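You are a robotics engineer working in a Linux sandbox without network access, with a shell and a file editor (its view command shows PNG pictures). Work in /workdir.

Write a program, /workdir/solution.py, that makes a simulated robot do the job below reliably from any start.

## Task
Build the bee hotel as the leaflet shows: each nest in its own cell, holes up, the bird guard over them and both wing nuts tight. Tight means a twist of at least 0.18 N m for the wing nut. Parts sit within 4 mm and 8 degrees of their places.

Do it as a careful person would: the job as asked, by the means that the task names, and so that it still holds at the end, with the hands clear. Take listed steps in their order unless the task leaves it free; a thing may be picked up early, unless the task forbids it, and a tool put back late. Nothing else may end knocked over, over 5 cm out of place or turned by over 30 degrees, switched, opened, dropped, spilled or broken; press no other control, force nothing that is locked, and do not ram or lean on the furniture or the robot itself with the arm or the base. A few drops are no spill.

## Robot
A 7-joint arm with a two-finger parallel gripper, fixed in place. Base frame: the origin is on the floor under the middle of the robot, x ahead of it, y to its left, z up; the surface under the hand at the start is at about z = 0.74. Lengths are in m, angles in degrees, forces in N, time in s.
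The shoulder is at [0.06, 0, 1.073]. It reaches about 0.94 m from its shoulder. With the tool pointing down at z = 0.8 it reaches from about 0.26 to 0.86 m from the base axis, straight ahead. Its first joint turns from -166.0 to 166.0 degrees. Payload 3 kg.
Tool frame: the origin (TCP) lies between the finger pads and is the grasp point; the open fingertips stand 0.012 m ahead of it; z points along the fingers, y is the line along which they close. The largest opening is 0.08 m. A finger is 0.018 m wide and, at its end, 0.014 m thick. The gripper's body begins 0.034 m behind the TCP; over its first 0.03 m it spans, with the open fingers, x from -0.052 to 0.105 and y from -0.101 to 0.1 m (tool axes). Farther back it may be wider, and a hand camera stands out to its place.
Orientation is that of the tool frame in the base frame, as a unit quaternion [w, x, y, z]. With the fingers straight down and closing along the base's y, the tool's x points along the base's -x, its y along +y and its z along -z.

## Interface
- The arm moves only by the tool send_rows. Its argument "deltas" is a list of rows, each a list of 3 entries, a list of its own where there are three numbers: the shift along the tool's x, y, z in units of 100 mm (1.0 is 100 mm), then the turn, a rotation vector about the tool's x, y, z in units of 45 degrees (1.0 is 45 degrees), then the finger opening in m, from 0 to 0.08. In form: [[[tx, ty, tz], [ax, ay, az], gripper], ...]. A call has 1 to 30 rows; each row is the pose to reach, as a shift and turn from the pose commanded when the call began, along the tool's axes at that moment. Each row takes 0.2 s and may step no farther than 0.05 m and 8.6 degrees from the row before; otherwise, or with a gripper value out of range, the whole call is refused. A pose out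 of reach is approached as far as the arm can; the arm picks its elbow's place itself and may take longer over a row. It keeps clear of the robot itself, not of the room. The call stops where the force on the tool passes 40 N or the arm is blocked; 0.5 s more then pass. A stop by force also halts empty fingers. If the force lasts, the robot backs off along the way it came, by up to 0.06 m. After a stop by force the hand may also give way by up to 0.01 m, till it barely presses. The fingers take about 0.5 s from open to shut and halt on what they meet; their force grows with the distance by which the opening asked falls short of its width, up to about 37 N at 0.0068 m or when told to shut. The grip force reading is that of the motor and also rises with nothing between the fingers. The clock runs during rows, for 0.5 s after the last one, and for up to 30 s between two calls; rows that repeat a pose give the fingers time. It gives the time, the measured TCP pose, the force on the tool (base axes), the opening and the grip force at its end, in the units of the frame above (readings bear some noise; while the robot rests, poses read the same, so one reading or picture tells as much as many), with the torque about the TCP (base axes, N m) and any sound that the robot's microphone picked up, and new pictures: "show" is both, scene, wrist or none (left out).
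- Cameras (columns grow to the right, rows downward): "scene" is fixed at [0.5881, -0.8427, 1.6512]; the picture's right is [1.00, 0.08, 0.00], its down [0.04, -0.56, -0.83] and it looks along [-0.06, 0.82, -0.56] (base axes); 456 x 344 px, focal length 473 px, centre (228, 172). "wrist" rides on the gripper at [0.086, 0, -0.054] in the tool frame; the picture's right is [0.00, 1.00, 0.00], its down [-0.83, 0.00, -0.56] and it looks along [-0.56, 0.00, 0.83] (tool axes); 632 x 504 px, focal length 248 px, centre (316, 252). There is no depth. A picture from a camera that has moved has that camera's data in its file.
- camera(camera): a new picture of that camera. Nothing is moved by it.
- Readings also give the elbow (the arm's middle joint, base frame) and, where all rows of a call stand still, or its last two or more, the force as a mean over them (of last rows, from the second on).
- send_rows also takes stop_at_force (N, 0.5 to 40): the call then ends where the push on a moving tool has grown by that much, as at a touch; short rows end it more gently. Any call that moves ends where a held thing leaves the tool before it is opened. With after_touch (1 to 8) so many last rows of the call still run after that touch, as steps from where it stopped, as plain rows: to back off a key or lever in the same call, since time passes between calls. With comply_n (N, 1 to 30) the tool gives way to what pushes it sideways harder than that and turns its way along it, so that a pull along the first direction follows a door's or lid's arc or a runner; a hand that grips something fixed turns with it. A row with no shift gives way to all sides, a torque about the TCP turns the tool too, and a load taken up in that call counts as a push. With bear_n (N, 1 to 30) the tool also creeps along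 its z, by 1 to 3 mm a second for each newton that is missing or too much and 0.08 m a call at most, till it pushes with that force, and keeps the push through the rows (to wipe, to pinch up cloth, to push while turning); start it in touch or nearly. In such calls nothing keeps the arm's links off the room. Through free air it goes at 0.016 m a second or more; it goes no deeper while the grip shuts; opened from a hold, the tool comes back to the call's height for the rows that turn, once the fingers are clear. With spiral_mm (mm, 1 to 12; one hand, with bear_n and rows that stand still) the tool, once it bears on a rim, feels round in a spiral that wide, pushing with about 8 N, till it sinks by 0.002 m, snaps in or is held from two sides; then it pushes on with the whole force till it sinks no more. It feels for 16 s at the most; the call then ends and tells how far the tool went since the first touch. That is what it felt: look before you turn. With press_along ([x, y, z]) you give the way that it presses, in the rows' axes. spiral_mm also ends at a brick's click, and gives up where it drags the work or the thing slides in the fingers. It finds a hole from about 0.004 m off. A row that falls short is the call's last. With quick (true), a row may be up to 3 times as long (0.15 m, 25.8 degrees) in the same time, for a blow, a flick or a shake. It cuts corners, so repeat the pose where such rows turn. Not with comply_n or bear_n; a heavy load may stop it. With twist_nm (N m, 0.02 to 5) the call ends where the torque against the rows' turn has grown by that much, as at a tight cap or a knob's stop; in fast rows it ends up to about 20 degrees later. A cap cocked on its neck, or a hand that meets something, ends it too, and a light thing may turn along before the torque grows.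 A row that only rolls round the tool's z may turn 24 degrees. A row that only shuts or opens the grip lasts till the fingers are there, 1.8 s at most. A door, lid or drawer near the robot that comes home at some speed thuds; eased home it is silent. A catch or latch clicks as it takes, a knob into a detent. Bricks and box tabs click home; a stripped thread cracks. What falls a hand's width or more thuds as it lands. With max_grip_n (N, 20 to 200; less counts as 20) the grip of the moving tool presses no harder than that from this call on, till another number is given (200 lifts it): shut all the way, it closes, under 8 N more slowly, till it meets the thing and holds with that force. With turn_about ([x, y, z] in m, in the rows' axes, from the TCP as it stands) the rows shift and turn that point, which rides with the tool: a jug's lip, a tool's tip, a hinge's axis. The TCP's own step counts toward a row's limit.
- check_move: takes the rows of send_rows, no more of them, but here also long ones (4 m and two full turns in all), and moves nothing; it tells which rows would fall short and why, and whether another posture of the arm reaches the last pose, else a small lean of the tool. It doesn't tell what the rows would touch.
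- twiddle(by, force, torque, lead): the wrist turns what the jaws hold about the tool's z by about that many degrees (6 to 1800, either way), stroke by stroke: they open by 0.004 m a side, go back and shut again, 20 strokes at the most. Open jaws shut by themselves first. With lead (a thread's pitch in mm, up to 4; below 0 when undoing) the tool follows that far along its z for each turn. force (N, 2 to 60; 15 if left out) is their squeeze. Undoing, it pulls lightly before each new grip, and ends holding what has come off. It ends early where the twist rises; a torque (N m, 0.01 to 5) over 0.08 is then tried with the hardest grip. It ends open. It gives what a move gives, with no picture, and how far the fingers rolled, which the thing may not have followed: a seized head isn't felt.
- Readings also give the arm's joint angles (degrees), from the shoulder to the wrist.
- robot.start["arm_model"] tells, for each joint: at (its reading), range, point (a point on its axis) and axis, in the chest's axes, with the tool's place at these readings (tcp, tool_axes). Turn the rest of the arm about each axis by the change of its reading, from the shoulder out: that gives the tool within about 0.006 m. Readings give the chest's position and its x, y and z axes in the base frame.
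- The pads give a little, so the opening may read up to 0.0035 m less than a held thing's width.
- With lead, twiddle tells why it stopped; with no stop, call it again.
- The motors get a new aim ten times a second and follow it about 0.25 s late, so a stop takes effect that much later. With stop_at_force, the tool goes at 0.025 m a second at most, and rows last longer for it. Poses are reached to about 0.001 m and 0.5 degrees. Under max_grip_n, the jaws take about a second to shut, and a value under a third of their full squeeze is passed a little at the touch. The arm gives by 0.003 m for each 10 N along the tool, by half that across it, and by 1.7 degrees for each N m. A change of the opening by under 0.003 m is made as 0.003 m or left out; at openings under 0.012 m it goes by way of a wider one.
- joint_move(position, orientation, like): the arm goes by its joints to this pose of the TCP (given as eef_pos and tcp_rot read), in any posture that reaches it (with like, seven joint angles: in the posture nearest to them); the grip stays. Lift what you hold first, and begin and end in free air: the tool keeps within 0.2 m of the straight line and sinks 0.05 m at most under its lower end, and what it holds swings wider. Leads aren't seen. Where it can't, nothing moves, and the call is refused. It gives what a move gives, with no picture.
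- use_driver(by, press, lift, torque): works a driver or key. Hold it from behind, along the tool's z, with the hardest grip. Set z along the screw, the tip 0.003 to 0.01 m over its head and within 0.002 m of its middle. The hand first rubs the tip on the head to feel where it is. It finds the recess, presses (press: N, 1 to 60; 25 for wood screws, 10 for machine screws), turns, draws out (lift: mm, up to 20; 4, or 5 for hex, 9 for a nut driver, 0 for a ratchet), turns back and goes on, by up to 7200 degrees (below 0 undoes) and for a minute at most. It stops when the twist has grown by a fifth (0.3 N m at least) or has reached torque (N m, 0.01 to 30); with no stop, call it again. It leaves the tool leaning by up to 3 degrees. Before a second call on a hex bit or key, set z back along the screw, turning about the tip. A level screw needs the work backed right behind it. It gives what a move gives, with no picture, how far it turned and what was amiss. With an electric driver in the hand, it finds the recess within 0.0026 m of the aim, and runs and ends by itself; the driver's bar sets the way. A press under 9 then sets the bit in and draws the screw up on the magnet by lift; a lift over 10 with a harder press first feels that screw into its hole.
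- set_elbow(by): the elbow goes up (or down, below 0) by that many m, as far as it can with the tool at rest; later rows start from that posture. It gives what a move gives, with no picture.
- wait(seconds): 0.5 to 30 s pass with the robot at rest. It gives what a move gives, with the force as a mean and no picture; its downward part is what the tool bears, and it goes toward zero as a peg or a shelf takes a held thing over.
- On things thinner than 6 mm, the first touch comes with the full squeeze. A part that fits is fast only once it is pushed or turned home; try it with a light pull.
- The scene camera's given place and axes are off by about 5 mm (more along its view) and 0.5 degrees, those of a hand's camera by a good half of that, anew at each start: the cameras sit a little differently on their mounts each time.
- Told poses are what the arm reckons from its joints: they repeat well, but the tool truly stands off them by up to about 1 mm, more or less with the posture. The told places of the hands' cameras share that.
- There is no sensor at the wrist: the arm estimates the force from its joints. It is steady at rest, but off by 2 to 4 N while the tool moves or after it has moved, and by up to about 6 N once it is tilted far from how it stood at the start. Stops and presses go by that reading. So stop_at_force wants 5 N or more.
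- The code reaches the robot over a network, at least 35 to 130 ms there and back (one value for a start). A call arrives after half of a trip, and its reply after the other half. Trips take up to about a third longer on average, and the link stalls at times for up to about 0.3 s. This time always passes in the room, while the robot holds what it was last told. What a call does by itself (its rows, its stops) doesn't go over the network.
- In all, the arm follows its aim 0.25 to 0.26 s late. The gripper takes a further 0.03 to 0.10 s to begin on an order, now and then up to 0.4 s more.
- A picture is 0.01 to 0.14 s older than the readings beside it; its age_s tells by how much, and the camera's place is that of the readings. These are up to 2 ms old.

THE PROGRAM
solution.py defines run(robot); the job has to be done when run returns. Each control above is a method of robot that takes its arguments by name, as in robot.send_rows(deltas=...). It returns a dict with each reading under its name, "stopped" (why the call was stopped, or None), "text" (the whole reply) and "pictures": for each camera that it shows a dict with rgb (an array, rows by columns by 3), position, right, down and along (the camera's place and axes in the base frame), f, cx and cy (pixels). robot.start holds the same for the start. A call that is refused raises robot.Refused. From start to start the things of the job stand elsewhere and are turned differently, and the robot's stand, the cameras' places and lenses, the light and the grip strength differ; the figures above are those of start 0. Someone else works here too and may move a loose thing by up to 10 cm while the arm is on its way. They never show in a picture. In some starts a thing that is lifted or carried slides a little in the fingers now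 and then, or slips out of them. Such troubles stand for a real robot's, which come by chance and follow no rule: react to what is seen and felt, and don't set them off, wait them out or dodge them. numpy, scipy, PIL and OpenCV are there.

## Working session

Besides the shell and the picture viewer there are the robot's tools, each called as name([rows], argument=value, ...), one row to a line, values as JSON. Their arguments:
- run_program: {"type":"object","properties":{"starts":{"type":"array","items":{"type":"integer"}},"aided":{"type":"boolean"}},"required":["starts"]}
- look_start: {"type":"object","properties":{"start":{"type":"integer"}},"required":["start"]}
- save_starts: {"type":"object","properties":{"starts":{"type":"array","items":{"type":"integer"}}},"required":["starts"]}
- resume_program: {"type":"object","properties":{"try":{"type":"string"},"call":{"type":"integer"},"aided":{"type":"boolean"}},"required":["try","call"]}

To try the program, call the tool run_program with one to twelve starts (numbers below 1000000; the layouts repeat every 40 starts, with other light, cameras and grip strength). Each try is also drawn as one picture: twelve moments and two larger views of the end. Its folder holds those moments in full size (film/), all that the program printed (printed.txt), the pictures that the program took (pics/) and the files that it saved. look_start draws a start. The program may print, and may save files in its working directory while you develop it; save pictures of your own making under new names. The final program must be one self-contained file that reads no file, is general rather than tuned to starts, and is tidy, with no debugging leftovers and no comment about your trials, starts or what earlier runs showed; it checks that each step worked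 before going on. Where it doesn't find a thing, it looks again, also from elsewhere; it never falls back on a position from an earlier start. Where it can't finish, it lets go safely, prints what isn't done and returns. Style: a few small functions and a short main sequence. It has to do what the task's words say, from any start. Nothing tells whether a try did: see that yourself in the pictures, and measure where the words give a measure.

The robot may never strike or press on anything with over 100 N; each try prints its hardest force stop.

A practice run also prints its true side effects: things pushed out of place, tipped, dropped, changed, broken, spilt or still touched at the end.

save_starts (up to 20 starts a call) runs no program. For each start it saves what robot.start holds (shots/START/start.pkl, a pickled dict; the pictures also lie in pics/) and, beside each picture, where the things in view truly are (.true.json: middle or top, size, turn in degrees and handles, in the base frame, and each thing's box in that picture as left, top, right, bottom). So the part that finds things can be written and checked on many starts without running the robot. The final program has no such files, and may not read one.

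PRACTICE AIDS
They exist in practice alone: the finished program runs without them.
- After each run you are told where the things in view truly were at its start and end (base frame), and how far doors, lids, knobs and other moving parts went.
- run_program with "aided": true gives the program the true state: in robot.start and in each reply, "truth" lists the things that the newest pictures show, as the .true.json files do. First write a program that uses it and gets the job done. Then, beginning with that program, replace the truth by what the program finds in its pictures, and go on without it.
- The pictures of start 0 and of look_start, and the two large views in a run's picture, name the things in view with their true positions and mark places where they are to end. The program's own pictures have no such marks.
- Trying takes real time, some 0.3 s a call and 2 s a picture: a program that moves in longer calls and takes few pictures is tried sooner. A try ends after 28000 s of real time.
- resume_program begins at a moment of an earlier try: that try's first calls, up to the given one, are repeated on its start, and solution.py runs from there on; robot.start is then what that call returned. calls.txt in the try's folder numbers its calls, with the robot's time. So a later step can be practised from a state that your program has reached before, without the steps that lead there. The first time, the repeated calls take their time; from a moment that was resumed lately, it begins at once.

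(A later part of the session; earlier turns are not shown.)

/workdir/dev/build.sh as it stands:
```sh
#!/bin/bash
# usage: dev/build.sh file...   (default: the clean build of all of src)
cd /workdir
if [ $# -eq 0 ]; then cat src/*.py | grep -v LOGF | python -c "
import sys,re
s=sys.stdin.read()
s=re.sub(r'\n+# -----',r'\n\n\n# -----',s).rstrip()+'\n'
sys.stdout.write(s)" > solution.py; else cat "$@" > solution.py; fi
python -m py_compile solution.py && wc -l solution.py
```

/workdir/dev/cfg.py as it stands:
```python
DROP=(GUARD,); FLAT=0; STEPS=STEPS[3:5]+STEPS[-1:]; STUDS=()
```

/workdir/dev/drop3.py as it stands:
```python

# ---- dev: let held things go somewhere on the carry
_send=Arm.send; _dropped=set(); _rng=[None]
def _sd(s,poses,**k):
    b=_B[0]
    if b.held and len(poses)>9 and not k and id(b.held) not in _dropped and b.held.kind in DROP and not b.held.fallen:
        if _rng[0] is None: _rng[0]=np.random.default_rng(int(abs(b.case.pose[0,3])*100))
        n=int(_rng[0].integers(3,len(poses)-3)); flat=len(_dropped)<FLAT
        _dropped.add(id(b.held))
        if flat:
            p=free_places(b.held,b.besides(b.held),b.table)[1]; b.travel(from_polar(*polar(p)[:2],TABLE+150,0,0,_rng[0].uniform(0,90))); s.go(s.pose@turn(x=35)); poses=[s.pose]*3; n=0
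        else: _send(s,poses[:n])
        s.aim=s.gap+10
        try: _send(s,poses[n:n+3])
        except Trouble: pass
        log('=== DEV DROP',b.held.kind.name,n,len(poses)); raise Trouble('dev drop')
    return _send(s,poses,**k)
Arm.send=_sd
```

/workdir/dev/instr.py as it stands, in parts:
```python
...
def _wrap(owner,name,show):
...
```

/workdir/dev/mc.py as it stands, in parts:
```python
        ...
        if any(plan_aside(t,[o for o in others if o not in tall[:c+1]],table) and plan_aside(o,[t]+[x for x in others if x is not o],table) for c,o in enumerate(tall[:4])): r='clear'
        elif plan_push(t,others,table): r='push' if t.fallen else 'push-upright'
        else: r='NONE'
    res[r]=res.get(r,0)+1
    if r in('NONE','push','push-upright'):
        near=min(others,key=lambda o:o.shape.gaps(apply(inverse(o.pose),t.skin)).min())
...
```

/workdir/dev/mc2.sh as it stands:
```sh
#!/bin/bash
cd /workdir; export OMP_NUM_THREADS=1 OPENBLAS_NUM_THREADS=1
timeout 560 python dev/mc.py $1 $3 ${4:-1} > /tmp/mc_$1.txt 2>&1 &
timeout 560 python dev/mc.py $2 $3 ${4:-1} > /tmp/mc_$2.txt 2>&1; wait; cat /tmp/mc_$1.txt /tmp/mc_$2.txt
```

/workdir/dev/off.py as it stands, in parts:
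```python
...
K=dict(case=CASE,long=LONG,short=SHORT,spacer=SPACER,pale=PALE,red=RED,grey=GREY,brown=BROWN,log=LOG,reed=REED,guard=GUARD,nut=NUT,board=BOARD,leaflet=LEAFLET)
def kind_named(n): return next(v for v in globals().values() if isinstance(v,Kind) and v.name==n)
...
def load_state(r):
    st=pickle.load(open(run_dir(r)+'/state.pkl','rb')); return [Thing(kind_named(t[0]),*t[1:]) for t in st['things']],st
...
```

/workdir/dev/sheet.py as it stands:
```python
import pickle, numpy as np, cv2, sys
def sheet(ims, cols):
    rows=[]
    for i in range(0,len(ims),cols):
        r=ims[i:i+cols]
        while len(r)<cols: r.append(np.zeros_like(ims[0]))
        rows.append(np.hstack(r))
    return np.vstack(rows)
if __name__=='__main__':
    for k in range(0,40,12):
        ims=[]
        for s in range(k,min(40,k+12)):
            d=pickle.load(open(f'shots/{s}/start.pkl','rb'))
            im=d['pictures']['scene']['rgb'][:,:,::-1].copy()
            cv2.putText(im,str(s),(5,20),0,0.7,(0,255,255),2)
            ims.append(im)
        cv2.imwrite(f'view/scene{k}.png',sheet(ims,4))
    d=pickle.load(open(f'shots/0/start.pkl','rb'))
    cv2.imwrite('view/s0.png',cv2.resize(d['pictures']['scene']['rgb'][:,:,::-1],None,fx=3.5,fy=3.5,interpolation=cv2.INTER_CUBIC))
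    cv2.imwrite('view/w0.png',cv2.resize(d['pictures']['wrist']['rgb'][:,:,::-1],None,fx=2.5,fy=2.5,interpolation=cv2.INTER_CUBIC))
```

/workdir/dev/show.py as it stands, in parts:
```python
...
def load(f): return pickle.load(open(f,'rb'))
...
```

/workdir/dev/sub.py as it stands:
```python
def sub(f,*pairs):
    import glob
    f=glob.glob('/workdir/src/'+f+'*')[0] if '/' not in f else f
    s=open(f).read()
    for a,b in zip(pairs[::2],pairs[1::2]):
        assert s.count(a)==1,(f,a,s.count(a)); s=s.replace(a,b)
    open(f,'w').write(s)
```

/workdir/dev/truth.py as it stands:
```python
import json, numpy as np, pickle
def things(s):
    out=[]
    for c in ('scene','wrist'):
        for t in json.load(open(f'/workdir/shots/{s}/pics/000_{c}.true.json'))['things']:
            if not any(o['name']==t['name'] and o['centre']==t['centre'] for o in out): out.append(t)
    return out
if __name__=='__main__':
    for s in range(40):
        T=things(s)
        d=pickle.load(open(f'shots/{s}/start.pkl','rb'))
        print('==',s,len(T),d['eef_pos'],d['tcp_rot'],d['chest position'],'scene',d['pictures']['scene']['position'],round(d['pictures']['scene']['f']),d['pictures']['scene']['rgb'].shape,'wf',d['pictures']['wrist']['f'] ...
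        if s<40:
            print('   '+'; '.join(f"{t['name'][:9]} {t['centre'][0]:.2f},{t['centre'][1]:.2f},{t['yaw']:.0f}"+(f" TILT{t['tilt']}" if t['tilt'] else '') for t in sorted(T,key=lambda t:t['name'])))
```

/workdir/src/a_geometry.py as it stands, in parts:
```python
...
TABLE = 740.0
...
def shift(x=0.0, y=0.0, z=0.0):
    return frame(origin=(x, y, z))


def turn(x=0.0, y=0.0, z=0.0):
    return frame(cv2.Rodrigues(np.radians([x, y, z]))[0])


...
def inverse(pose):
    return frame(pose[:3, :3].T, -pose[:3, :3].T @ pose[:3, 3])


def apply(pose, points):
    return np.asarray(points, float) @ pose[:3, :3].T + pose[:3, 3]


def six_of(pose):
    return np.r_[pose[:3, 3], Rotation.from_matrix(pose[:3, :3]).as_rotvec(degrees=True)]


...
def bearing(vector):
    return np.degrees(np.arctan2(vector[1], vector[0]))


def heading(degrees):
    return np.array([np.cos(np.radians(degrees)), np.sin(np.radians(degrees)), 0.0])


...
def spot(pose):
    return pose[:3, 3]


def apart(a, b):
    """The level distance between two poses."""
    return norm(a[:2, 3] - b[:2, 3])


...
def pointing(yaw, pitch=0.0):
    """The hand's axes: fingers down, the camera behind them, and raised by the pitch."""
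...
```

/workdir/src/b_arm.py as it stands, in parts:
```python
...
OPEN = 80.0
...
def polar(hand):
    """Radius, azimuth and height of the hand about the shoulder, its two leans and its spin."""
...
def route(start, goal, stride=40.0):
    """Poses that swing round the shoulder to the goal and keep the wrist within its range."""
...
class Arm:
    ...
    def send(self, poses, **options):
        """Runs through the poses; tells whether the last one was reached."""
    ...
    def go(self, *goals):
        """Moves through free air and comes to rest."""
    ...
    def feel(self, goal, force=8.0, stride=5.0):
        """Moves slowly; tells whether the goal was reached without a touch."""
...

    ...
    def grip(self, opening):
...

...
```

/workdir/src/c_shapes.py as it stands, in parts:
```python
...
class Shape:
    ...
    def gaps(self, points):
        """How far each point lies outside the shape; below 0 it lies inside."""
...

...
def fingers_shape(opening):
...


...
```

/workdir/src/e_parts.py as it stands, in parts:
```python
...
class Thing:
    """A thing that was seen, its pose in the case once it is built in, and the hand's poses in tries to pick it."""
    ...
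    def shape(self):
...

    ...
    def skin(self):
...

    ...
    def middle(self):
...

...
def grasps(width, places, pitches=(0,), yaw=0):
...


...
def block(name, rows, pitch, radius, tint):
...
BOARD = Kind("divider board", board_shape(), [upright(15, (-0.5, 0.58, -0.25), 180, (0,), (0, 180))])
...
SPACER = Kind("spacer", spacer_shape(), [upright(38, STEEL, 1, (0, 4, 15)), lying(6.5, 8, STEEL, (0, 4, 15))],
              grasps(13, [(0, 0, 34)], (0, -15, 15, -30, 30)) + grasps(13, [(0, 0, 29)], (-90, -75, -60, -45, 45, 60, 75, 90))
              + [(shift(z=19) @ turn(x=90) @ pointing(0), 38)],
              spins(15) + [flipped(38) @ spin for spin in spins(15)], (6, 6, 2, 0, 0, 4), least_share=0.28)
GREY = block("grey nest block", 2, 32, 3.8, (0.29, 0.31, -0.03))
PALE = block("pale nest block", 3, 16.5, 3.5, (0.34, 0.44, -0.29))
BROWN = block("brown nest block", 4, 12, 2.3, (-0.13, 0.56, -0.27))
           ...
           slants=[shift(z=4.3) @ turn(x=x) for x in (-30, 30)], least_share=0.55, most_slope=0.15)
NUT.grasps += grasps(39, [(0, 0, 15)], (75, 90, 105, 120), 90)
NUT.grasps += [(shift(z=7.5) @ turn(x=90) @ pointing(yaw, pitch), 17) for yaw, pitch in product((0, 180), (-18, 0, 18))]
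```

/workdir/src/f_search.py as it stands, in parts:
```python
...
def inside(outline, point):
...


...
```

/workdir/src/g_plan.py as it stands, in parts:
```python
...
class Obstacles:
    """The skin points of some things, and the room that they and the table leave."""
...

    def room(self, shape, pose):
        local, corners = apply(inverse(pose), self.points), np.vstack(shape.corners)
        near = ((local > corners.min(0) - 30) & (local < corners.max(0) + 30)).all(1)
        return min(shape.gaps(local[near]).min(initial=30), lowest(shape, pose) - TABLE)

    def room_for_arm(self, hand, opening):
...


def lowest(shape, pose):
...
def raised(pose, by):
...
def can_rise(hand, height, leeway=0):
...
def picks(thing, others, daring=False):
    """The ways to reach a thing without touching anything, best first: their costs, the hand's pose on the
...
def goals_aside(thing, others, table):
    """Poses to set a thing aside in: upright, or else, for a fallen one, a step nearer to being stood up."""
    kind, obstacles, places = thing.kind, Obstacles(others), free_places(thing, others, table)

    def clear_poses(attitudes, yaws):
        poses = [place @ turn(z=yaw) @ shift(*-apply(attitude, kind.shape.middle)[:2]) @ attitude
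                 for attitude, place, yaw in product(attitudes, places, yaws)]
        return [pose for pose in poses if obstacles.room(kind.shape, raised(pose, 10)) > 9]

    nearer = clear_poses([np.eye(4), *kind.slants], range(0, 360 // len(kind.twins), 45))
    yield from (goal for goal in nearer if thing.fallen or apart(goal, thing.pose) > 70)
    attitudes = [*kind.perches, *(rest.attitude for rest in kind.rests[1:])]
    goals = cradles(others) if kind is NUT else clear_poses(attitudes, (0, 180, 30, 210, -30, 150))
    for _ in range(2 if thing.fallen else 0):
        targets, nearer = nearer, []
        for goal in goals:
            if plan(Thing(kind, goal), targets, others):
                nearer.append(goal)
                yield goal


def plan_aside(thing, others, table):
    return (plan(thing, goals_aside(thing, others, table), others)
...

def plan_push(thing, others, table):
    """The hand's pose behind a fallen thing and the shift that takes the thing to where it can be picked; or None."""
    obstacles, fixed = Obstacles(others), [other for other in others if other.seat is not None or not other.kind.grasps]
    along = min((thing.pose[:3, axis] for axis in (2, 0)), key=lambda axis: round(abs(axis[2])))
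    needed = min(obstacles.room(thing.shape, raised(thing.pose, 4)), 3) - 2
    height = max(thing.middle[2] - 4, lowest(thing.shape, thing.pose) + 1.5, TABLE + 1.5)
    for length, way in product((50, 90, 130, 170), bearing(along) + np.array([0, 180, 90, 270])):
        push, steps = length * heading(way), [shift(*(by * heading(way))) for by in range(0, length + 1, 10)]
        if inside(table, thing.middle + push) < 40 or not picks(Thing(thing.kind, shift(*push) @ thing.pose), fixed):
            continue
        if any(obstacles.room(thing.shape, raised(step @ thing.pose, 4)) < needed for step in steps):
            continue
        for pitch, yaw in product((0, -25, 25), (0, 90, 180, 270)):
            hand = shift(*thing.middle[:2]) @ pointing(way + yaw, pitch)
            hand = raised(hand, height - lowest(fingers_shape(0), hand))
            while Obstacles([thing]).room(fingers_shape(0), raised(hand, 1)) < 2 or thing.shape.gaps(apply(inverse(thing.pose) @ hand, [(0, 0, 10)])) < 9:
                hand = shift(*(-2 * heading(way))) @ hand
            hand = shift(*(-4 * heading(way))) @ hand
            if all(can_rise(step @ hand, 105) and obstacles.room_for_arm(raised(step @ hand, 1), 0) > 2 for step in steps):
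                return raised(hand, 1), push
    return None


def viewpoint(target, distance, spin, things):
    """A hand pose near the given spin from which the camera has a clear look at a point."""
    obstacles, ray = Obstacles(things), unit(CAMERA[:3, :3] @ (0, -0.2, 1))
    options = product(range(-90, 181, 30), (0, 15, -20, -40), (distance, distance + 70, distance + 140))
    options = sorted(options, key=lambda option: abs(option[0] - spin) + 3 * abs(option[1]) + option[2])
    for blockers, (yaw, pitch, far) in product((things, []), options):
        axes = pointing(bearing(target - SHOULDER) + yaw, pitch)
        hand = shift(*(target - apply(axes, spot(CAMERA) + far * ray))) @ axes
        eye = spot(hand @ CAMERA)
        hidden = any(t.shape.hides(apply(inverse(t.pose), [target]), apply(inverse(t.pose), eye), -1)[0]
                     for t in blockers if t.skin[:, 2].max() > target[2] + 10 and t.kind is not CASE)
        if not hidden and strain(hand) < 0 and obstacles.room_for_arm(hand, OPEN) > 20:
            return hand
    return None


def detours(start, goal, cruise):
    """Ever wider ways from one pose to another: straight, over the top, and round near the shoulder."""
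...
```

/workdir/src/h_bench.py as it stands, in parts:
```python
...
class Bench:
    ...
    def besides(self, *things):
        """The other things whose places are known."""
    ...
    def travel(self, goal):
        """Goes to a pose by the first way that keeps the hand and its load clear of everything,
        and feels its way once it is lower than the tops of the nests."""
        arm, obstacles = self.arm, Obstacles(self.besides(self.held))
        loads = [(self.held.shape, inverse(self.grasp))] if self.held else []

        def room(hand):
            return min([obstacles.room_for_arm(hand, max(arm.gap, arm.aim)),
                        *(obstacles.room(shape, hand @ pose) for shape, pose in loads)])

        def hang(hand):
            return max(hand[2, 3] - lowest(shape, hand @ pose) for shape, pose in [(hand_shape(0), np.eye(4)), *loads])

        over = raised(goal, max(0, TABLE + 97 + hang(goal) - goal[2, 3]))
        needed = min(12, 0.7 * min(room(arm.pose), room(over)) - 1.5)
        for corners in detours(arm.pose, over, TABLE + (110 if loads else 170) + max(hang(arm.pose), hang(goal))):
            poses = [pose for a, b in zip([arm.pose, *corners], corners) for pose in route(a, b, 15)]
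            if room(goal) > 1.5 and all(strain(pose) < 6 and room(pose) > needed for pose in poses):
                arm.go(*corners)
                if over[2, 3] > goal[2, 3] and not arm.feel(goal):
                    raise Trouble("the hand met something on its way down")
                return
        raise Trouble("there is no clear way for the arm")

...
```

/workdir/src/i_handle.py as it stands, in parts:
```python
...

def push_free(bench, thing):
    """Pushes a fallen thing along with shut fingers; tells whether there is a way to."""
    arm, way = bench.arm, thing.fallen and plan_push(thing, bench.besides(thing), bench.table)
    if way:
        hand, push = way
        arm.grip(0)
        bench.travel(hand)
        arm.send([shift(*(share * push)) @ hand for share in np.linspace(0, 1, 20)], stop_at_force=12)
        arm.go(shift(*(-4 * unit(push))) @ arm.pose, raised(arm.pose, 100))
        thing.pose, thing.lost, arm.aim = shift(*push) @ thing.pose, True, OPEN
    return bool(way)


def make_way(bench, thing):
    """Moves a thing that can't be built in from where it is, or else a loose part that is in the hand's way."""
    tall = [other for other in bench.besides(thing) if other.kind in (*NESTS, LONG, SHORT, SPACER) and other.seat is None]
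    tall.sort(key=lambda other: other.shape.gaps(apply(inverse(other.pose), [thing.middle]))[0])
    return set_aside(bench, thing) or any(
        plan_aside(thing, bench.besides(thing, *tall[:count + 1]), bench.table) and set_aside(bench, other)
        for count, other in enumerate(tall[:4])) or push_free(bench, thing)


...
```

```bash
cd /workdir && cp -r src dev/src_ctx10 && cat > /tmp/e.py <<'EOF'
import sys; sys.path.insert(0,'dev')
from sub import sub
sub('e_', "NUT.grasps += grasps(39,", "NUT.spare_grasps = grasps(17, [(0, 0, 15.5)], (-15, 15, -30, 30, -45, 45))\nNUT.grasps += grasps(39,")
sub('g_', '''    """Poses to set a thing aside in: upright, or else, for a fallen one, a step nearer to being stood up."""''',
 '''    """Poses to set a thing aside in: upright, or a step nearer to being stood up, or else just as it lies."""''',
'''                nearer.append(goal)
                yield goal
''','''                nearer.append(goal)
                yield goal
    if obstacles.room(kind.shape, raised(thing.pose, 10), 60) < 60:
        yield from clear_poses([raised(thing.pose, -lowest(kind.shape, thing.pose))], range(0, 360, 45))
''')
s=open('src/g_plan.py').read()
a,b=s.index('def plan_push'),s.index('def viewpoint')
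s=s[:a]+'''def pushers(thing, way):
    """Poses of the shut hand just behind a thing that it is to push along a way."""
    fingers, itself, bottom = fingers_shape(0), Obstacles([thing]), lowest(thing.shape, thing.pose)
    height = bottom + max(2.5, 0.8 * (thing.middle[2] - bottom) - 5)
    for aside, pitch, yaw in product((0, -5, 5), (0, -20, 20, -35, 35, -48, 48), (0, 180, 90, 270)):
        hand = shift(*(thing.middle + aside * heading(way + 90))) @ pointing(way + yaw, pitch) @ shift(z=-10)
        hand = raised(hand, height - lowest(fingers, hand))
        behind = (shift(*(-by * heading(way))) @ hand for by in range(16, 140, 3))
        yield next((pose for pose in behind if itself.clearance(fingers, pose) > 5), hand)


def plan_push(thing, others, table):
    """The hand's pose behind a low thing and the shift that takes the thing to where it can be picked; or None."""
    obstacles, fixed = Obstacles(others), [other for other in others if other.seat is not None or not other.kind.grasps]
    nearest = min(others, key=lambda other: other.shape.gaps(apply(inverse(other.pose), [thing.middle]))[0])
    guides = [min(pose[:3, :3].T, key=lambda axis: round(abs(axis[2]), 1)) for pose in (nearest.pose, thing.pose)]
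    needed = min(obstacles.room(thing.shape, raised(thing.pose, 4)), 3) - 2
    for length, turns, guide in product((40, 70, 110, 150, 200), ((0, 180, 90, 270), (45, 135, 225, 315)), guides):
        for way in bearing(guide) + np.array(turns):
            steps = [shift(*(by * heading(way))) for by in range(0, length + 1, 10)]
            if any(obstacles.room(thing.shape, raised(step @ thing.pose, 4)) < needed for step in steps):
                continue
            moved = Thing(thing.kind, steps[-1] @ thing.pose)
            for hand in pushers(thing, way) if inside(table, moved.middle) > 40 and picks(moved, fixed) else []:
                if all(obstacles.room_for_arm(step @ hand, 0) > 2 and can_rise(step @ hand, 105) for step in steps):
                    return hand, spot(steps[-1])
    return None


'''+s[b:]
s=s.replace('''    def room(self, shape, pose):
        local, corners = apply(inverse(pose), self.points), np.vstack(shape.corners)
        near = ((local > corners.min(0) - 30) & (local < corners.max(0) + 30)).all(1)
        return min(shape.gaps(local[near]).min(initial=30), lowest(shape, pose) - TABLE)
''','''    def clearance(self, shape, pose):
        local, corners = apply(inverse(pose), self.points), np.vstack(shape.corners)
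        near = ((local > corners.min(0) - 30) & (local < corners.max(0) + 30)).all(1)
        return shape.gaps(local[near]).min(initial=30)

    def room(self, shape, pose):
        return min(self.clearance(shape, pose), lowest(shape, pose) - TABLE)
''')
s=s.replace("    if obstacles.room(kind.shape, raised(thing.pose, 10), 60) < 60:\n        yield from clear_poses([raised(thing.pose, -lowest(kind.shape, thing.pose))], range(0, 360, 45))\n",
"    if apart(places[0], thing.pose) > 100:\n        yield from clear_poses([raised(thing.pose, -lowest(kind.shape, thing.pose))], range(0, 360, 45))\n")
open('src/g_plan.py','w').write(s)
EOF
python /tmp/e.py && sed -i "s/r='push' if t.fallen else 'push-upright'/r='push'/; s/if r in('NONE','push','push-upright')/if r in('NONE',)/" dev/mc.py && time dev/mc2.sh nut spacer 120 | cut -c1-170
```

```text
NONE 047_start50 up -0.54 r 672 near case 12.2 at [125.   3.   8.] axis [-0.8 -0.3 -0.5] x [ 0.4 -0.9 -0. ] 1s
NONE 043_start61 up 1.0 r 440 near case 5.4 at [ 88. -81.  11.] axis [-0. -0.  1.] x [1.  0.3 0. ] 1s
NONE 044_start68 up -0.54 r 420 near divider board 0.4 at [  89. -167.    8.] axis [ 0.8  0.1 -0.5] x [-0.1  1.  -0. ] 0s
NONE 048_start83 up -0.54 r 687 near case 10.5 at [121.  91.   8.] axis [ 0.7 -0.5 -0.5] x [0.6 0.8 0. ] 3s
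NONE 044_start70 up 1.0 r 695 near divider board 14.7 at [-37.  48.  11.] axis [-0. -0.  1.] x [0.9 0.4 0. ] 3s
NONE 047_start76 up 0.0 r 538 near case 9.3 at [126.  -9.   8.] axis [-0.3  0.9  0. ] x [-0.9 -0.3 -0. ] 5s
NONE 044_start71 up -0.54 r 560 near divider board 3.7 at [-117.   -2.    8.] axis [-0.7  0.5 -0.5] x [-0.6 -0.8 -0. ] 0s
NONE 047_start50 up -0.54 r 652 near case 5.7 at [122. -22.   8.] axis [-0.3 -0.8 -0.5] x [ 1.  -0.3 -0. ] 2s
NONE 048_start82 up -0.54 r 439 near case 0.6 at [117.  51.   8.] axis [-0.7  0.4 -0.5] x [-0.5 -0.9 -0. ] 2s
NONE 043_start61 up -0.54 r 619 near case 29.5 at [130. 107.   8.] axis [-0.5  0.7 -0.5] x [-0.8 -0.6 -0. ] 1s
NONE 048_start82 up 1.0 r 418 near case 22.3 at [142.  23.  11.] axis [-0. -0.  1.] x [-0.4  0.9 -0. ] 1s
NONE 048_start84 up -0.54 r 637 near case 28.9 at [  26. -117.    8.] axis [-0.7  0.5 -0.5] x [-0.6 -0.8  0. ] 3s
NONE 044_start50 up -0.54 r 525 near case 55.2 at [  47. -143.    8.] axis [-0.8  0.3 -0.5] x [-0.4 -0.9 -0. ] 1s
NONE 043_start50 up -0.54 r 557 near divider board 2.6 at [-123.  -42.    8.] axis [ 0.2  0.8 -0.5] x [-1.   0.3 -0. ] 1s
NONE 048_start84 up 0.0 r 641 near case 22.7 at [  30. -110.    9.] axis [-0.7  0.7  0. ] x [-0.7 -0.7  0. ] 5s
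NONE 048_start78 up 1.0 r 684 near case 0.8 at [109.  87.  11.] axis [ 0. -0.  1.] x [-0.6 -0.8  0. ] 4s
NONE 043_start49 up -0.54 r 498 near divider board 9.3 at [-124.  -27.    8.] axis [-0.6  0.6 -0.5] x [-0.7 -0.7 -0. ] 0s
NONE 047_start73 up 0.0 r 709 near case 1.1 at [-57. -82.   8.] axis [ 0.5 -0.8 -0. ] x [0.8 0.5 0. ] 1s
NONE 047_start50 up -0.54 r 595 near divider board -0.0 at [-54. -22.  23.] axis [-0.   0.8 -0.5] x [-1. -0. -0.] 0s
NONE 043_start58 up -0.54 r 660 near divider board 37.1 at [24. 74.  8.] axis [-0.2  0.8 -0.5] x [-1.  -0.2  0. ] 1s
NONE 048_start82 up 1.0 r 416 near divider board 4.9 at [-115.  -69.   11.] axis [ 0. -0.  1.] x [ 0.4  0.9 -0. ] 1s
NONE 044_start70 up 1.0 r 662 near case 15.6 at [ 36. 162.  11.] axis [-0. -0.  1.] x [-1.  -0.1 -0. ] 2s
NONE 048_start79 up -0.54 r 355 near case 37.4 at [ 124. -125.    8.] axis [-0.8  0.1 -0.5] x [-0.1 -1.  -0. ] 1s
NONE 043_start61 up -0.54 r 552 near divider board 4.5 at [50. 41.  8.] axis [-0.3  0.8 -0.5] x [-1.  -0.3  0. ] 0s
NONE 043_start61 up -0.54 r 413 near case 12.5 at [  64. -100.    8.] axis [-0.8  0.4 -0.5] x [-0.4 -0.9 -0. ] 0s
NONE 047_start74 up -0.54 r 497 near divider board -0.0 at [  70. -102.   23.] axis [ 0.   0.8 -0.5] x [-1.  0.  0.] 0s
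NONE 044_start50 up -0.54 r 656 near divider board 2.2 at [-57.  40.   8.] axis [ 0.6  0.5 -0.5] x [-0.6  0.8 -0. ] 2s
nut {'push': 17, 'direct': 8, 'aside': 68, 'NONE': 27}
NONE 048_start83 up 1.0 r 549 near case 4.8 at [ 15. -78.  19.] axis [ 0. -0.  1.] x [-0.8  0.6  0. ] 42s
NONE 043_start63 up 0.0 r 641 near case 1.0 at [-23. -85.   7.] axis [-0.7 -0.7  0. ] x [ 0.6 -0.7  0.5] 7s
NONE 048_start84 up 0.0 r 488 near case 13.8 at [-126.  -52.    7.] axis [-0.6  0.8  0. ] x [-0.4 -0.3  0.9] 10s
NONE 043_start65 up 0.0 r 535 near case 4.4 at [-117.  -40.    6.] axis [ 0.7 -0.7  0. ] x [-0.6 -0.5  0.6] 13s
NONE 048_start80 up 0.0 r 551 near case 0.1 at [110.  77.   7.] axis [ 1.  -0.2  0. ] x [-0.1 -0.6 -0.8] 11s
NONE 044_start71 up 0.0 r 663 near case 2.5 at [ 15. -85.   6.] axis [-0.8  0.6  0. ] x [-0.1 -0.1  1. ] 9s
NONE 043_start50 up 0.0 r 647 near bird guard 7.3 at [-106.  -92.    6.] axis [0.7 0.7 0. ] x [-0.2  0.2  1. ] 10s
spacer {'aside': 54, 'direct': 50, 'NONE': 7, 'clear': 6, 'push': 3}
real	3m58.439s
user	5m26.814s
sys	0m4.089s
```

```bash
cd /workdir && cat > dev/bad.py <<'EOF'
import sys; exec(open('/workdir/dev/off.py').read())
import collections
name=sys.argv[1]; kind=K[name]
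B=pickle.load(open(f'/workdir/data/bad_{name}.pkl','rb'))
for i,(r,pose,oth,table,seat) in enumerate(B[:int(sys.argv[2])]):
    others=[Thing(kind_named(a),b,c) for a,b,c in oth]; thing=Thing(kind,pose); C=collections.Counter(); bestroom=-99
    obstacles=Obstacles(others); fixed=[o for o in others if o.seat is not None or not o.kind.grasps]
    case=others[0]; board=next(o for o in others if o.kind is BOARD)
    guides=[case.pose[:3,0],board.pose[:3,0]]
    needed = min(obstacles.room(thing.shape, raised(thing.pose, 4)), 3) - 2
    out=[]
    for way in bearing(case.pose[:3,0])+np.arange(0,360,45):
        steps=[shift(*(by*heading(way))) for by in range(0,201,10)]
        free=next((k for k,s in enumerate(steps) if obstacles.room(thing.shape, raised(s @ thing.pose, 4)) < needed),21)
        pk=next((k for k in (4,7,11,15,20) if k<free and picks(Thing(kind,steps[k]@pose),fixed)),None)
        H=list(pushers(thing,way)); rs=[obstacles.room_for_arm(h,0) for h in H]; ok=[h for h,x in zip(H,rs) if x>2]; ok2=[h for h in ok if can_rise(h,105)]
        far=max([next((k for k,s in enumerate(steps) if obstacles.room_for_arm(s@h,0)<=2 or not can_rise(s@h,105)),21) for h in ok2],default=0)
        out.append(f'{free}/{pk}/{max(rs):.0f}/{len(ok)}/{len(ok2)}/{far}')
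    print(i,'case',apply(inverse(case.pose),thing.middle).round(0),'board',apply(inverse(board.pose),thing.middle).round(0)[:2],'picks',len(picks(thing,others,True)),' '.join(out),flush=True)
EOF
python dev/bad.py nut 27
```

```text
0 case [125.   3.   8.] board [-135.   60.] picks 0 12/None/-8/0/0/0 21/15/-12/0/0/0 21/None/-3/0/0/0 2/None/1/0/0/0 2/None/2/9/9/3 2/None/2/4/1/1 21/20/2/1/1/5 4/None/-11/0/0/0
1 case [ 88. -81.  11.] board [-137.    4.] picks 0 3/None/-5/0/0/0 1/None/1/0/0/0 1/None/4/2/2/1 1/None/-2/0/0/0 21/None/-4/0/0/0 21/None/-3/0/0/0 8/None/-7/0/0/0 3/None/-11/0/0/0
2 case [-205. -302.    8.] board [  89. -167.] picks 0 2/None/2/46/19/5 1/None/2/43/11/5 21/20/2/31/15/21 21/4/-5/0/0/0 21/4/-4/0/0/0 21/4/-4/0/0/0 4/None/2/46/20/21 2/None/2/42/12/5
3 case [121.  91.   8.] board [-124.  101.] picks 0 20/7/-7/0/0/0 21/11/-10/0/0/0 21/11/1/0/0/0 20/None/2/1/1/11 2/None/2/13/9/5 2/None/2/12/8/4 2/None/2/16/10/5 7/None/2/6/2/11
4 case [ 41. 226.  11.] board [-37.  48.] picks 0 2/None/4/15/12/6 2/None/4/21/15/5 16/None/4/9/9/18 21/4/-5/0/0/0 20/4/-4/0/0/0 18/4/-4/0/0/0 11/None/4/41/22/11 3/None/4/38/23/8
5 case [126.  -9.   8.] board [-186.   55.] picks 0 21/4/-10/0/0/0 21/4/-7/0/0/0 6/None/2/1/1/8 2/None/2/4/1/1 1/None/2/12/12/4 2/None/2/6/6/2 21/20/2/2/2/8 9/4/-7/0/0/0
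6 case [ -68. -105.    8.] board [-117.   -2.] picks 0 21/None/2/4/0/0 4/None/-5/0/0/0 3/None/-4/0/0/0 5/None/-5/0/0/0 21/None/-3/0/0/0 1/None/-6/0/0/0 1/None/-9/0/0/0 1/None/-9/0/0/0
7 case [122. -22.   8.] board [-141.   36.] picks 0 3/None/-11/0/0/0 21/15/-10/0/0/0 7/None/-2/0/0/0 1/None/1/0/0/0 1/None/-0/0/0/0 1/None/-2/0/0/0 21/11/2/1/1/2 5/None/-13/0/0/0
8 case [117.  51.   8.] board [-233.   -3.] picks 0 21/7/-10/0/0/0 15/11/-15/0/0/0 1/None/-1/0/0/0 1/None/2/3/0/0 1/None/2/6/0/0 1/None/2/6/3/1 21/20/2/5/0/0 21/15/-7/0/0/0
9 case [130. 107.   8.] board [-148.  196.] picks 0 21/None/-6/0/0/0 11/None/-7/0/0/0 9/None/2/2/2/5 16/None/2/7/7/7 6/None/2/20/20/7 4/None/2/6/6/4 17/None/2/3/3/2 21/None/2/3/3/2
10 case [142.  23.  11.] board [-258.  -31.] picks 0 21/None/-5/0/0/0 19/None/-5/0/0/0 15/None/4/6/0/0 4/None/4/11/0/0 4/None/4/12/0/0 6/None/4/14/3/2 21/15/4/5/0/0 21/None/-3/0/0/0
11 case [  26. -117.    8.] board [-119.   91.] picks 0 13/None/2/3/3/20 5/None/2/11/10/6 3/None/2/11/11/5 5/None/2/19/9/2 21/None/2/6/6/11 8/None/-3/0/0/0 21/7/-7/0/0/0 21/11/-13/0/0/0
12 case [  47. -143.    8.] board [-233.  -74.] picks 0 13/None/2/12/3/16 16/None/2/36/21/11 6/None/2/48/34/6 8/None/2/36/21/7 21/None/2/13/4/21 21/None/2/7/3/21 21/None/2/3/0/0 21/None/2/4/1/18
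13 case [ 149. -100.    8.] board [-123.  -42.] picks 0 1/None/2/7/3/5 1/None/2/9/6/5 2/None/2/31/22/8 5/None/-3/0/0/0 21/None/-5/0/0/0 21/15/-5/0/0/0 21/11/2/5/3/18 1/None/-3/0/0/0
14 case [  30. -110.    9.] board [-126.   95.] picks 0 12/None/2/3/3/10 4/None/2/5/5/6 3/None/2/9/9/5 4/None/2/12/6/2 21/None/2/6/6/11 8/None/-6/0/0/0 21/4/-7/0/0/0 21/4/-14/0/0/0
15 case [109.  87.  11.] board [-166.  125.] picks 0 21/7/-12/0/0/0 21/4/-11/0/0/0 15/7/-5/0/0/0 17/None/4/3/3/2 2/None/4/10/9/3 1/None/4/6/3/3 2/None/4/5/5/5 12/None/4/4/0/0
16 case [-141. -155.    8.] board [-124.  -27.] picks 0 21/None/2/37/22/21 10/None/-4/0/0/0 21/None/-4/0/0/0 21/None/-4/0/0/0 21/None/2/16/11/21 2/None/2/8/5/4 1/None/2/16/12/5 2/None/2/14/4/6
17 case [-57. -82.   8.] board [-183.  223.] picks 0 21/None/-9/0/0/0 1/None/-12/0/0/0 1/None/-5/0/0/0 1/None/-21/0/0/0 21/15/-9/0/0/0 9/None/-19/0/0/0 6/None/-9/0/0/0 8/None/-11/0/0/0
18 case [217. -67.  23.] board [-54. -22.] picks 0 21/None/3/2/0/0 1/None/2/2/1/3 1/None/-4/0/0/0 2/None/-3/0/0/0 3/None/3/28/20/6 3/None/-4/0/0/0 2/None/-4/0/0/0 3/None/-4/0/0/0
19 case [247.  49.   8.] board [24. 74.] picks 0 21/None/2/17/15/21 21/None/2/33/24/19 21/None/2/29/13/19 21/None/2/42/30/21 13/None/2/51/36/15 6/None/2/52/31/10 4/None/2/48/29/8 5/None/2/36/21/9
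20 case [194. 162.  11.] board [-115.  -69.] picks 0 6/None/4/18/12/10 1/None/4/13/6/3 1/None/4/30/9/5 1/None/4/42/10/5 21/None/4/8/5/14 13/None/-4/0/0/0 21/None/-5/0/0/0 21/None/-5/0/0/0
21 case [ 36. 162.  11.] board [-101.   59.] picks 0 3/None/4/3/3/6 3/None/-5/0/0/0 19/11/1/0/0/0 21/11/2/0/0/0 19/None/-1/0/0/0 3/None/-0/0/0/0 4/None/4/9/9/6 21/20/4/17/10/1
22 case [ 124. -125.    8.] board [-175.  -79.] picks 0 7/None/2/16/6/5 9/None/2/28/2/2 21/None/2/24/3/9 6/None/2/24/0/0 21/None/2/25/4/6 21/None/2/5/0/0 21/None/2/15/6/10 10/None/2/3/1/6
23 case [278. -96.   8.] board [50. 41.] picks 0 21/None/1/0/0/0 21/None/-5/0/0/0 21/None/-5/0/0/0 21/None/-3/0/0/0 2/None/2/49/37/8 1/None/2/47/39/5 1/None/2/51/39/4 2/None/2/43/36/6
24 case [  64. -100.    8.] board [-154.  -21.] picks 0 5/None/2/2/2/7 2/None/2/3/3/2 2/None/2/9/3/4 2/None/2/1/1/1 21/None/-3/0/0/0 21/None/-10/0/0/0 21/None/-9/0/0/0 5/None/-9/0/0/0
25 case [ 332. -182.   23.] board [  70. -102.] picks 0 21/None/2/6/6/12 21/None/2/34/23/21 4/None/3/15/11/1 4/None/3/52/37/8 3/None/3/55/38/8 1/None/3/37/25/21 1/None/2/0/0/0 1/None/2/19/16/21
26 case [205.  -5.   8.] board [-57.  40.] picks 0 2/None/2/8/8/7 21/4/-4/0/0/0 21/4/-5/0/0/0 21/4/-5/0/0/0 10/None/2/11/5/5 1/None/2/37/25/4 1/None/2/21/18/5 1/None/2/15/6/5
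```

```bash
cd /workdir && cat > /tmp/e.py <<'EOF'
import sys; sys.path.insert(0,'dev')
from sub import sub
sub('e_', "NUT.spare_grasps = grasps(17, [(0, 0, 15.5)], (-15, 15, -30, 30, -45, 45))\n",
 "NUT.spare_grasps = grasps(17, [(0, 0, 15.5)], (-15, 15, -30, 30, -45, 45))\nNUT.spare_grasps += grasps(39, [(0, 0, 15)], (*range(-165, 61, 15), 135, 150, 165), 90)\n")
s=open('src/g_plan.py').read()
a,b=s.index('def pushers'),s.index('def viewpoint')
s=s[:a]+'''def plan_drag(thing, others, table):
    """The shut hand's pose on top of a thing and the shift that drags it to where it can be picked; or None."""
    obstacles, fixed = Obstacles(others), [other for other in others if other.seat is not None or not other.kind.grasps]

    def clear(hand):
        return obstacles.room_for_arm(hand, 0) > 3 and can_rise(hand, 105, 4)

    top = shift(*thing.middle[:2], thing.skin[:, 2].max())
    hands = [top @ pointing(yaw, pitch) @ shift(-9 * np.sign(pitch), 0, -12)
             for pitch, yaw in product((0, -15, 15, -30, 30, -45, 45), range(0, 360, 15))]
    hands = [hand for hand in hands if clear(hand)]
    nearest = min(others, key=lambda other: other.shape.gaps(apply(inverse(other.pose), [thing.middle]))[0])
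    needed = min(obstacles.room(thing.shape, raised(thing.pose, 4)), 3) - 2
    for length, way in product((30, 60, 90, 130, 170, 220, 280), bearing(nearest.pose[:3, 0]) + np.arange(0, 360, 22.5)):
        steps = [shift(*(by * heading(way))) for by in range(0, length + 1, 10)]
        moved = Thing(thing.kind, steps[-1] @ thing.pose)
        if hands and all(obstacles.room(thing.shape, raised(step @ thing.pose, 4)) > needed for step in steps):
            for hand in hands if inside(table, moved.middle) > 40 and picks(moved, fixed) else []:
                if all(clear(step @ hand) for step in steps[::-1]):
                    return hand, spot(steps[-1])
    return None


'''+s[b:]
open('src/g_plan.py','w').write(s)
EOF
python /tmp/e.py && sed -i "s/plan_push/plan_drag/" dev/mc.py && time dev/mc2.sh nut spacer 120 | cut -c1-170
```

```text
NONE 043_start61 up 1.0 r 440 near case 5.4 at [ 88. -81.  11.] axis [-0. -0.  1.] x [1.  0.3 0. ] 1s
NONE 044_start68 up -0.54 r 420 near divider board 0.4 at [  89. -167.    8.] axis [ 0.8  0.1 -0.5] x [-0.1  1.  -0. ] 1s
NONE 044_start71 up -0.54 r 560 near divider board 3.7 at [-117.   -2.    8.] axis [-0.7  0.5 -0.5] x [-0.6 -0.8 -0. ] 0s
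NONE 047_start50 up -0.54 r 652 near case 5.7 at [122. -22.   8.] axis [-0.3 -0.8 -0.5] x [ 1.  -0.3 -0. ] 0s
NONE 048_start82 up -0.54 r 439 near case 0.6 at [117.  51.   8.] axis [-0.7  0.4 -0.5] x [-0.5 -0.9 -0. ] 0s
NONE 044_start50 up -0.54 r 525 near case 55.2 at [  47. -143.    8.] axis [-0.8  0.3 -0.5] x [-0.4 -0.9 -0. ] 1s
NONE 047_start73 up 0.0 r 709 near case 1.1 at [-57. -82.   8.] axis [ 0.5 -0.8 -0. ] x [0.8 0.5 0. ] 1s
NONE 043_start61 up -0.54 r 413 near case 12.5 at [  64. -100.    8.] axis [-0.8  0.4 -0.5] x [-0.4 -0.9 -0. ] 1s
nut {'aside': 90, 'direct': 8, 'push': 14, 'NONE': 8}
NONE 048_start83 up 1.0 r 549 near case 4.8 at [ 15. -78.  19.] axis [ 0. -0.  1.] x [-0.8  0.6  0. ] 33s
NONE 043_start63 up 0.0 r 641 near case 1.0 at [-23. -85.   7.] axis [-0.7 -0.7  0. ] x [ 0.6 -0.7  0.5] 7s
NONE 043_start65 up 0.0 r 535 near case 4.4 at [-117.  -40.    6.] axis [ 0.7 -0.7  0. ] x [-0.6 -0.5  0.6] 10s
NONE 048_start80 up 0.0 r 551 near case 0.1 at [110.  77.   7.] axis [ 1.  -0.2  0. ] x [-0.1 -0.6 -0.8] 6s
NONE 043_start58 up 0.0 r 495 near case 1.5 at [113. -78.   7.] axis [-0.6  0.8 -0. ] x [-0.2 -0.2  1. ] 6s
NONE 044_start71 up 0.0 r 663 near case 2.5 at [ 15. -85.   6.] axis [-0.8  0.6  0. ] x [-0.1 -0.1  1. ] 7s
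spacer {'aside': 54, 'direct': 50, 'NONE': 6, 'clear': 6, 'push': 4}
real	3m30.712s
user	4m48.688s
sys	0m2.440s
```

```bash
cd /workdir && cat > /tmp/e.py <<'EOF'
import sys; sys.path.insert(0,'dev')
from sub import sub
sub('g_', "shift(-9 * np.sign(pitch), 0, -12)", "shift(9 * np.sign(pitch), 0, -12)")
sub('e_', '''GREY = block(''', '''SPACER.spare_grasps = [(grasp @ shift(x, 0, -3), width) for (grasp, width), x in product(SPACER.grasps[3::2], (-5, 5))]
GREY = block(''')
s=open('src/i_handle.py').read()
a,b=s.index('def push_free'),s.index('def make_way')
s=s[:a]+'''def drag_free(bench, thing):
    """Presses the shut fingers on a thing and drags it along; tells whether there is a way to."""
    arm, way = bench.arm, plan_drag(thing, bench.besides(thing), bench.table)
    if way:
        hand, pull = way
        arm.grip(0)
        bench.travel(raised(hand, 8))
        arm.feel(raised(hand, -5), 6, 2)
        arm.send(route(arm.pose, shift(*pull) @ arm.pose, 5), stop_at_force=20)
        thing.pose, thing.lost = shift(*(spot(arm.pose) - spot(hand))[:2]) @ thing.pose, True
        arm.go(raised(arm.pose, 100))
        arm.aim = OPEN
    return bool(way)


'''+s[b:]
s=s.replace("push_free(bench, thing)","drag_free(bench, thing)")
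open('src/i_handle.py','w').write(s)
sub('h_', '''        for corners in detours(arm.pose, over, TABLE + (110 if loads else 170) + max(hang(arm.pose), hang(goal))):''',
'''        cruise = TABLE + (110 + 35 * self.held.fallen if loads else 170) + max(hang(arm.pose), hang(goal))
        for corners in detours(arm.pose, over, cruise):''')
EOF
python /tmp/e.py; python - <<'EOF'
exec(open('/workdir/dev/off.py').read())
for g,w in SPACER.grasps[3::2]: print(six_of(g),w)
for r,k in (('048_start84',SPACER),('048_start81',BROWN)):
    things,st=load_state(r)
    for t in things:
        if t.kind is k and t.seat is None and t.fallen:
            o=[x for x in things if x is not t and not x.lost]; t0=time.time()
            print(r,t.middle,t.lost,'aside',bool(plan_aside(t,o,st['table'])),time.time()-t0); d=plan_drag(t,o,st['table']); print(' drag',d and (polar(d[0]),d[1]),time.time()-t0)
EOF
```

```text
[  0.   0.  34.   0. 150.   0.] 13
[ 0.  0. 29.  0. 90.  0.] 13
[  0.   0.  29.   0. 120.   0.] 13
[   0.    0.   29.   -0. -135.   -0.] 13
[   0.    0.   29.   -0. -105.   -0.] 13
[  0.     0.    19.     0.   127.28 127.28] 38
048_start84 [ 580.87 -171.51  761.6 ] False aside True 4.416117191314697
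 drag (array([542.8 , -18.26, 782.02,  -0.85,  14.98, 183.26]), array([-11.44,  27.73,   0.  ])) 4.931155204772949
048_start81 [564.03 -11.96 773.89] False aside True 0.15821456909179688
 drag (array([504.17,  -1.36, 819.78,   0.  ,  -0.  ,   1.36]), array([81.5 , 38.17,  0.  ])) 0.6334302425384521
```

```bash
cd /workdir && python - <<'EOF'
import sys,re; sys.path.insert(0,'dev')
s=open('src/e_parts.py').read()
s=re.sub(r"SPACER.spare_grasps = .*\n", "SPACER.spare_grasps = grasps(13, [(4, 0, 33)], (30, 45)) + [(shift(x, 2, 19) @ turn(x=90) @ pointing(0), 38) for x in (-5, 5)]\n", s)
open('src/e_parts.py','w').write(s)
EOF
python - <<'EOF'
exec(open('/workdir/dev/off.py').read())
print(SPACER.spare_grasps[-1][0].round(1))
EOF
cat > dev/forcedrag.py <<'EOF'

# ---- dev: drag each dropped thing once before anything else
_mw=make_way; _dragged=set()
def make_way(b,t):
    if id(t) in _dropped and id(t) not in _dragged:
        _dragged.add(id(t))
        if drag_free(b,t): return True
    return _mw(b,t)
EOF
cat >> dev/instr.py <<'EOF'
_wrap(None,'plan_drag',lambda r,t,*a:f' plan_drag {t.kind.name} at {t.middle} up {t.pose[2,2]:.2f} '+(f'{polar(r[0])} pull {r[1]}' if r else 'NONE'))
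_wrap(None,'drag_free',lambda r,b,t:f'=== dragged {t.kind.name} {r} to {t.middle}')
EOF
echo 'DROP=(NUT,SPACER); FLAT=0; STEPS=STEPS[3:5]+STEPS[-1:]' > dev/cfg.py; dev/build.sh src/*.py dev/instr.py dev/drop3.py dev/forcedrag.py dev/cfg.py
```

```text
[[-1.  0.  0.  5.]
 [ 0.  0.  1.  2.]
 [-0.  1. -0. 19.]
 [ 0.  0.  0.  1.]]
1750 solution.py
```

```bash
cd /workdir && sed -i 's/shift(x, 2, 19) @ turn(x=90)/shift(x, 0, 19) @ turn(x=90)/' src/e_parts.py && dev/build.sh src/*.py dev/instr.py dev/drop3.py dev/forcedrag.py dev/cfg.py; cat dev/tr.sh
```

```text
1750 solution.py
#!/bin/bash
# usage: dev/tr.sh RUNPREFIX  -- troubles of all starts of a run
for d in /workdir/runs/$1*; do echo "## $(basename $d) $(tail -1 $d/printed.txt | cut -c1-100)"; grep 'TROUBLE in \(build_in\|survey\|tighten\|recover\|inspect\)\|heard\|feel False\|=== tighten\|=== set_aside\|DEV DROP\|reviewed.*\[.[a-z]\|put down\|unwound\|passed its limit\|Error' $d/log.txt | grep -v 'dev drop' | sed 's/  */ /g; s/TROUBLE in //; s/CALL.*heard/heard/; s/=== //; s/reviewed.*lost/lost/; s/ nest block//; s/set_aside/aside/; s/build_in ://' | cut -c1-${2:-90} | head -${3:-40} | tr '\n' '|'; echo; done
```

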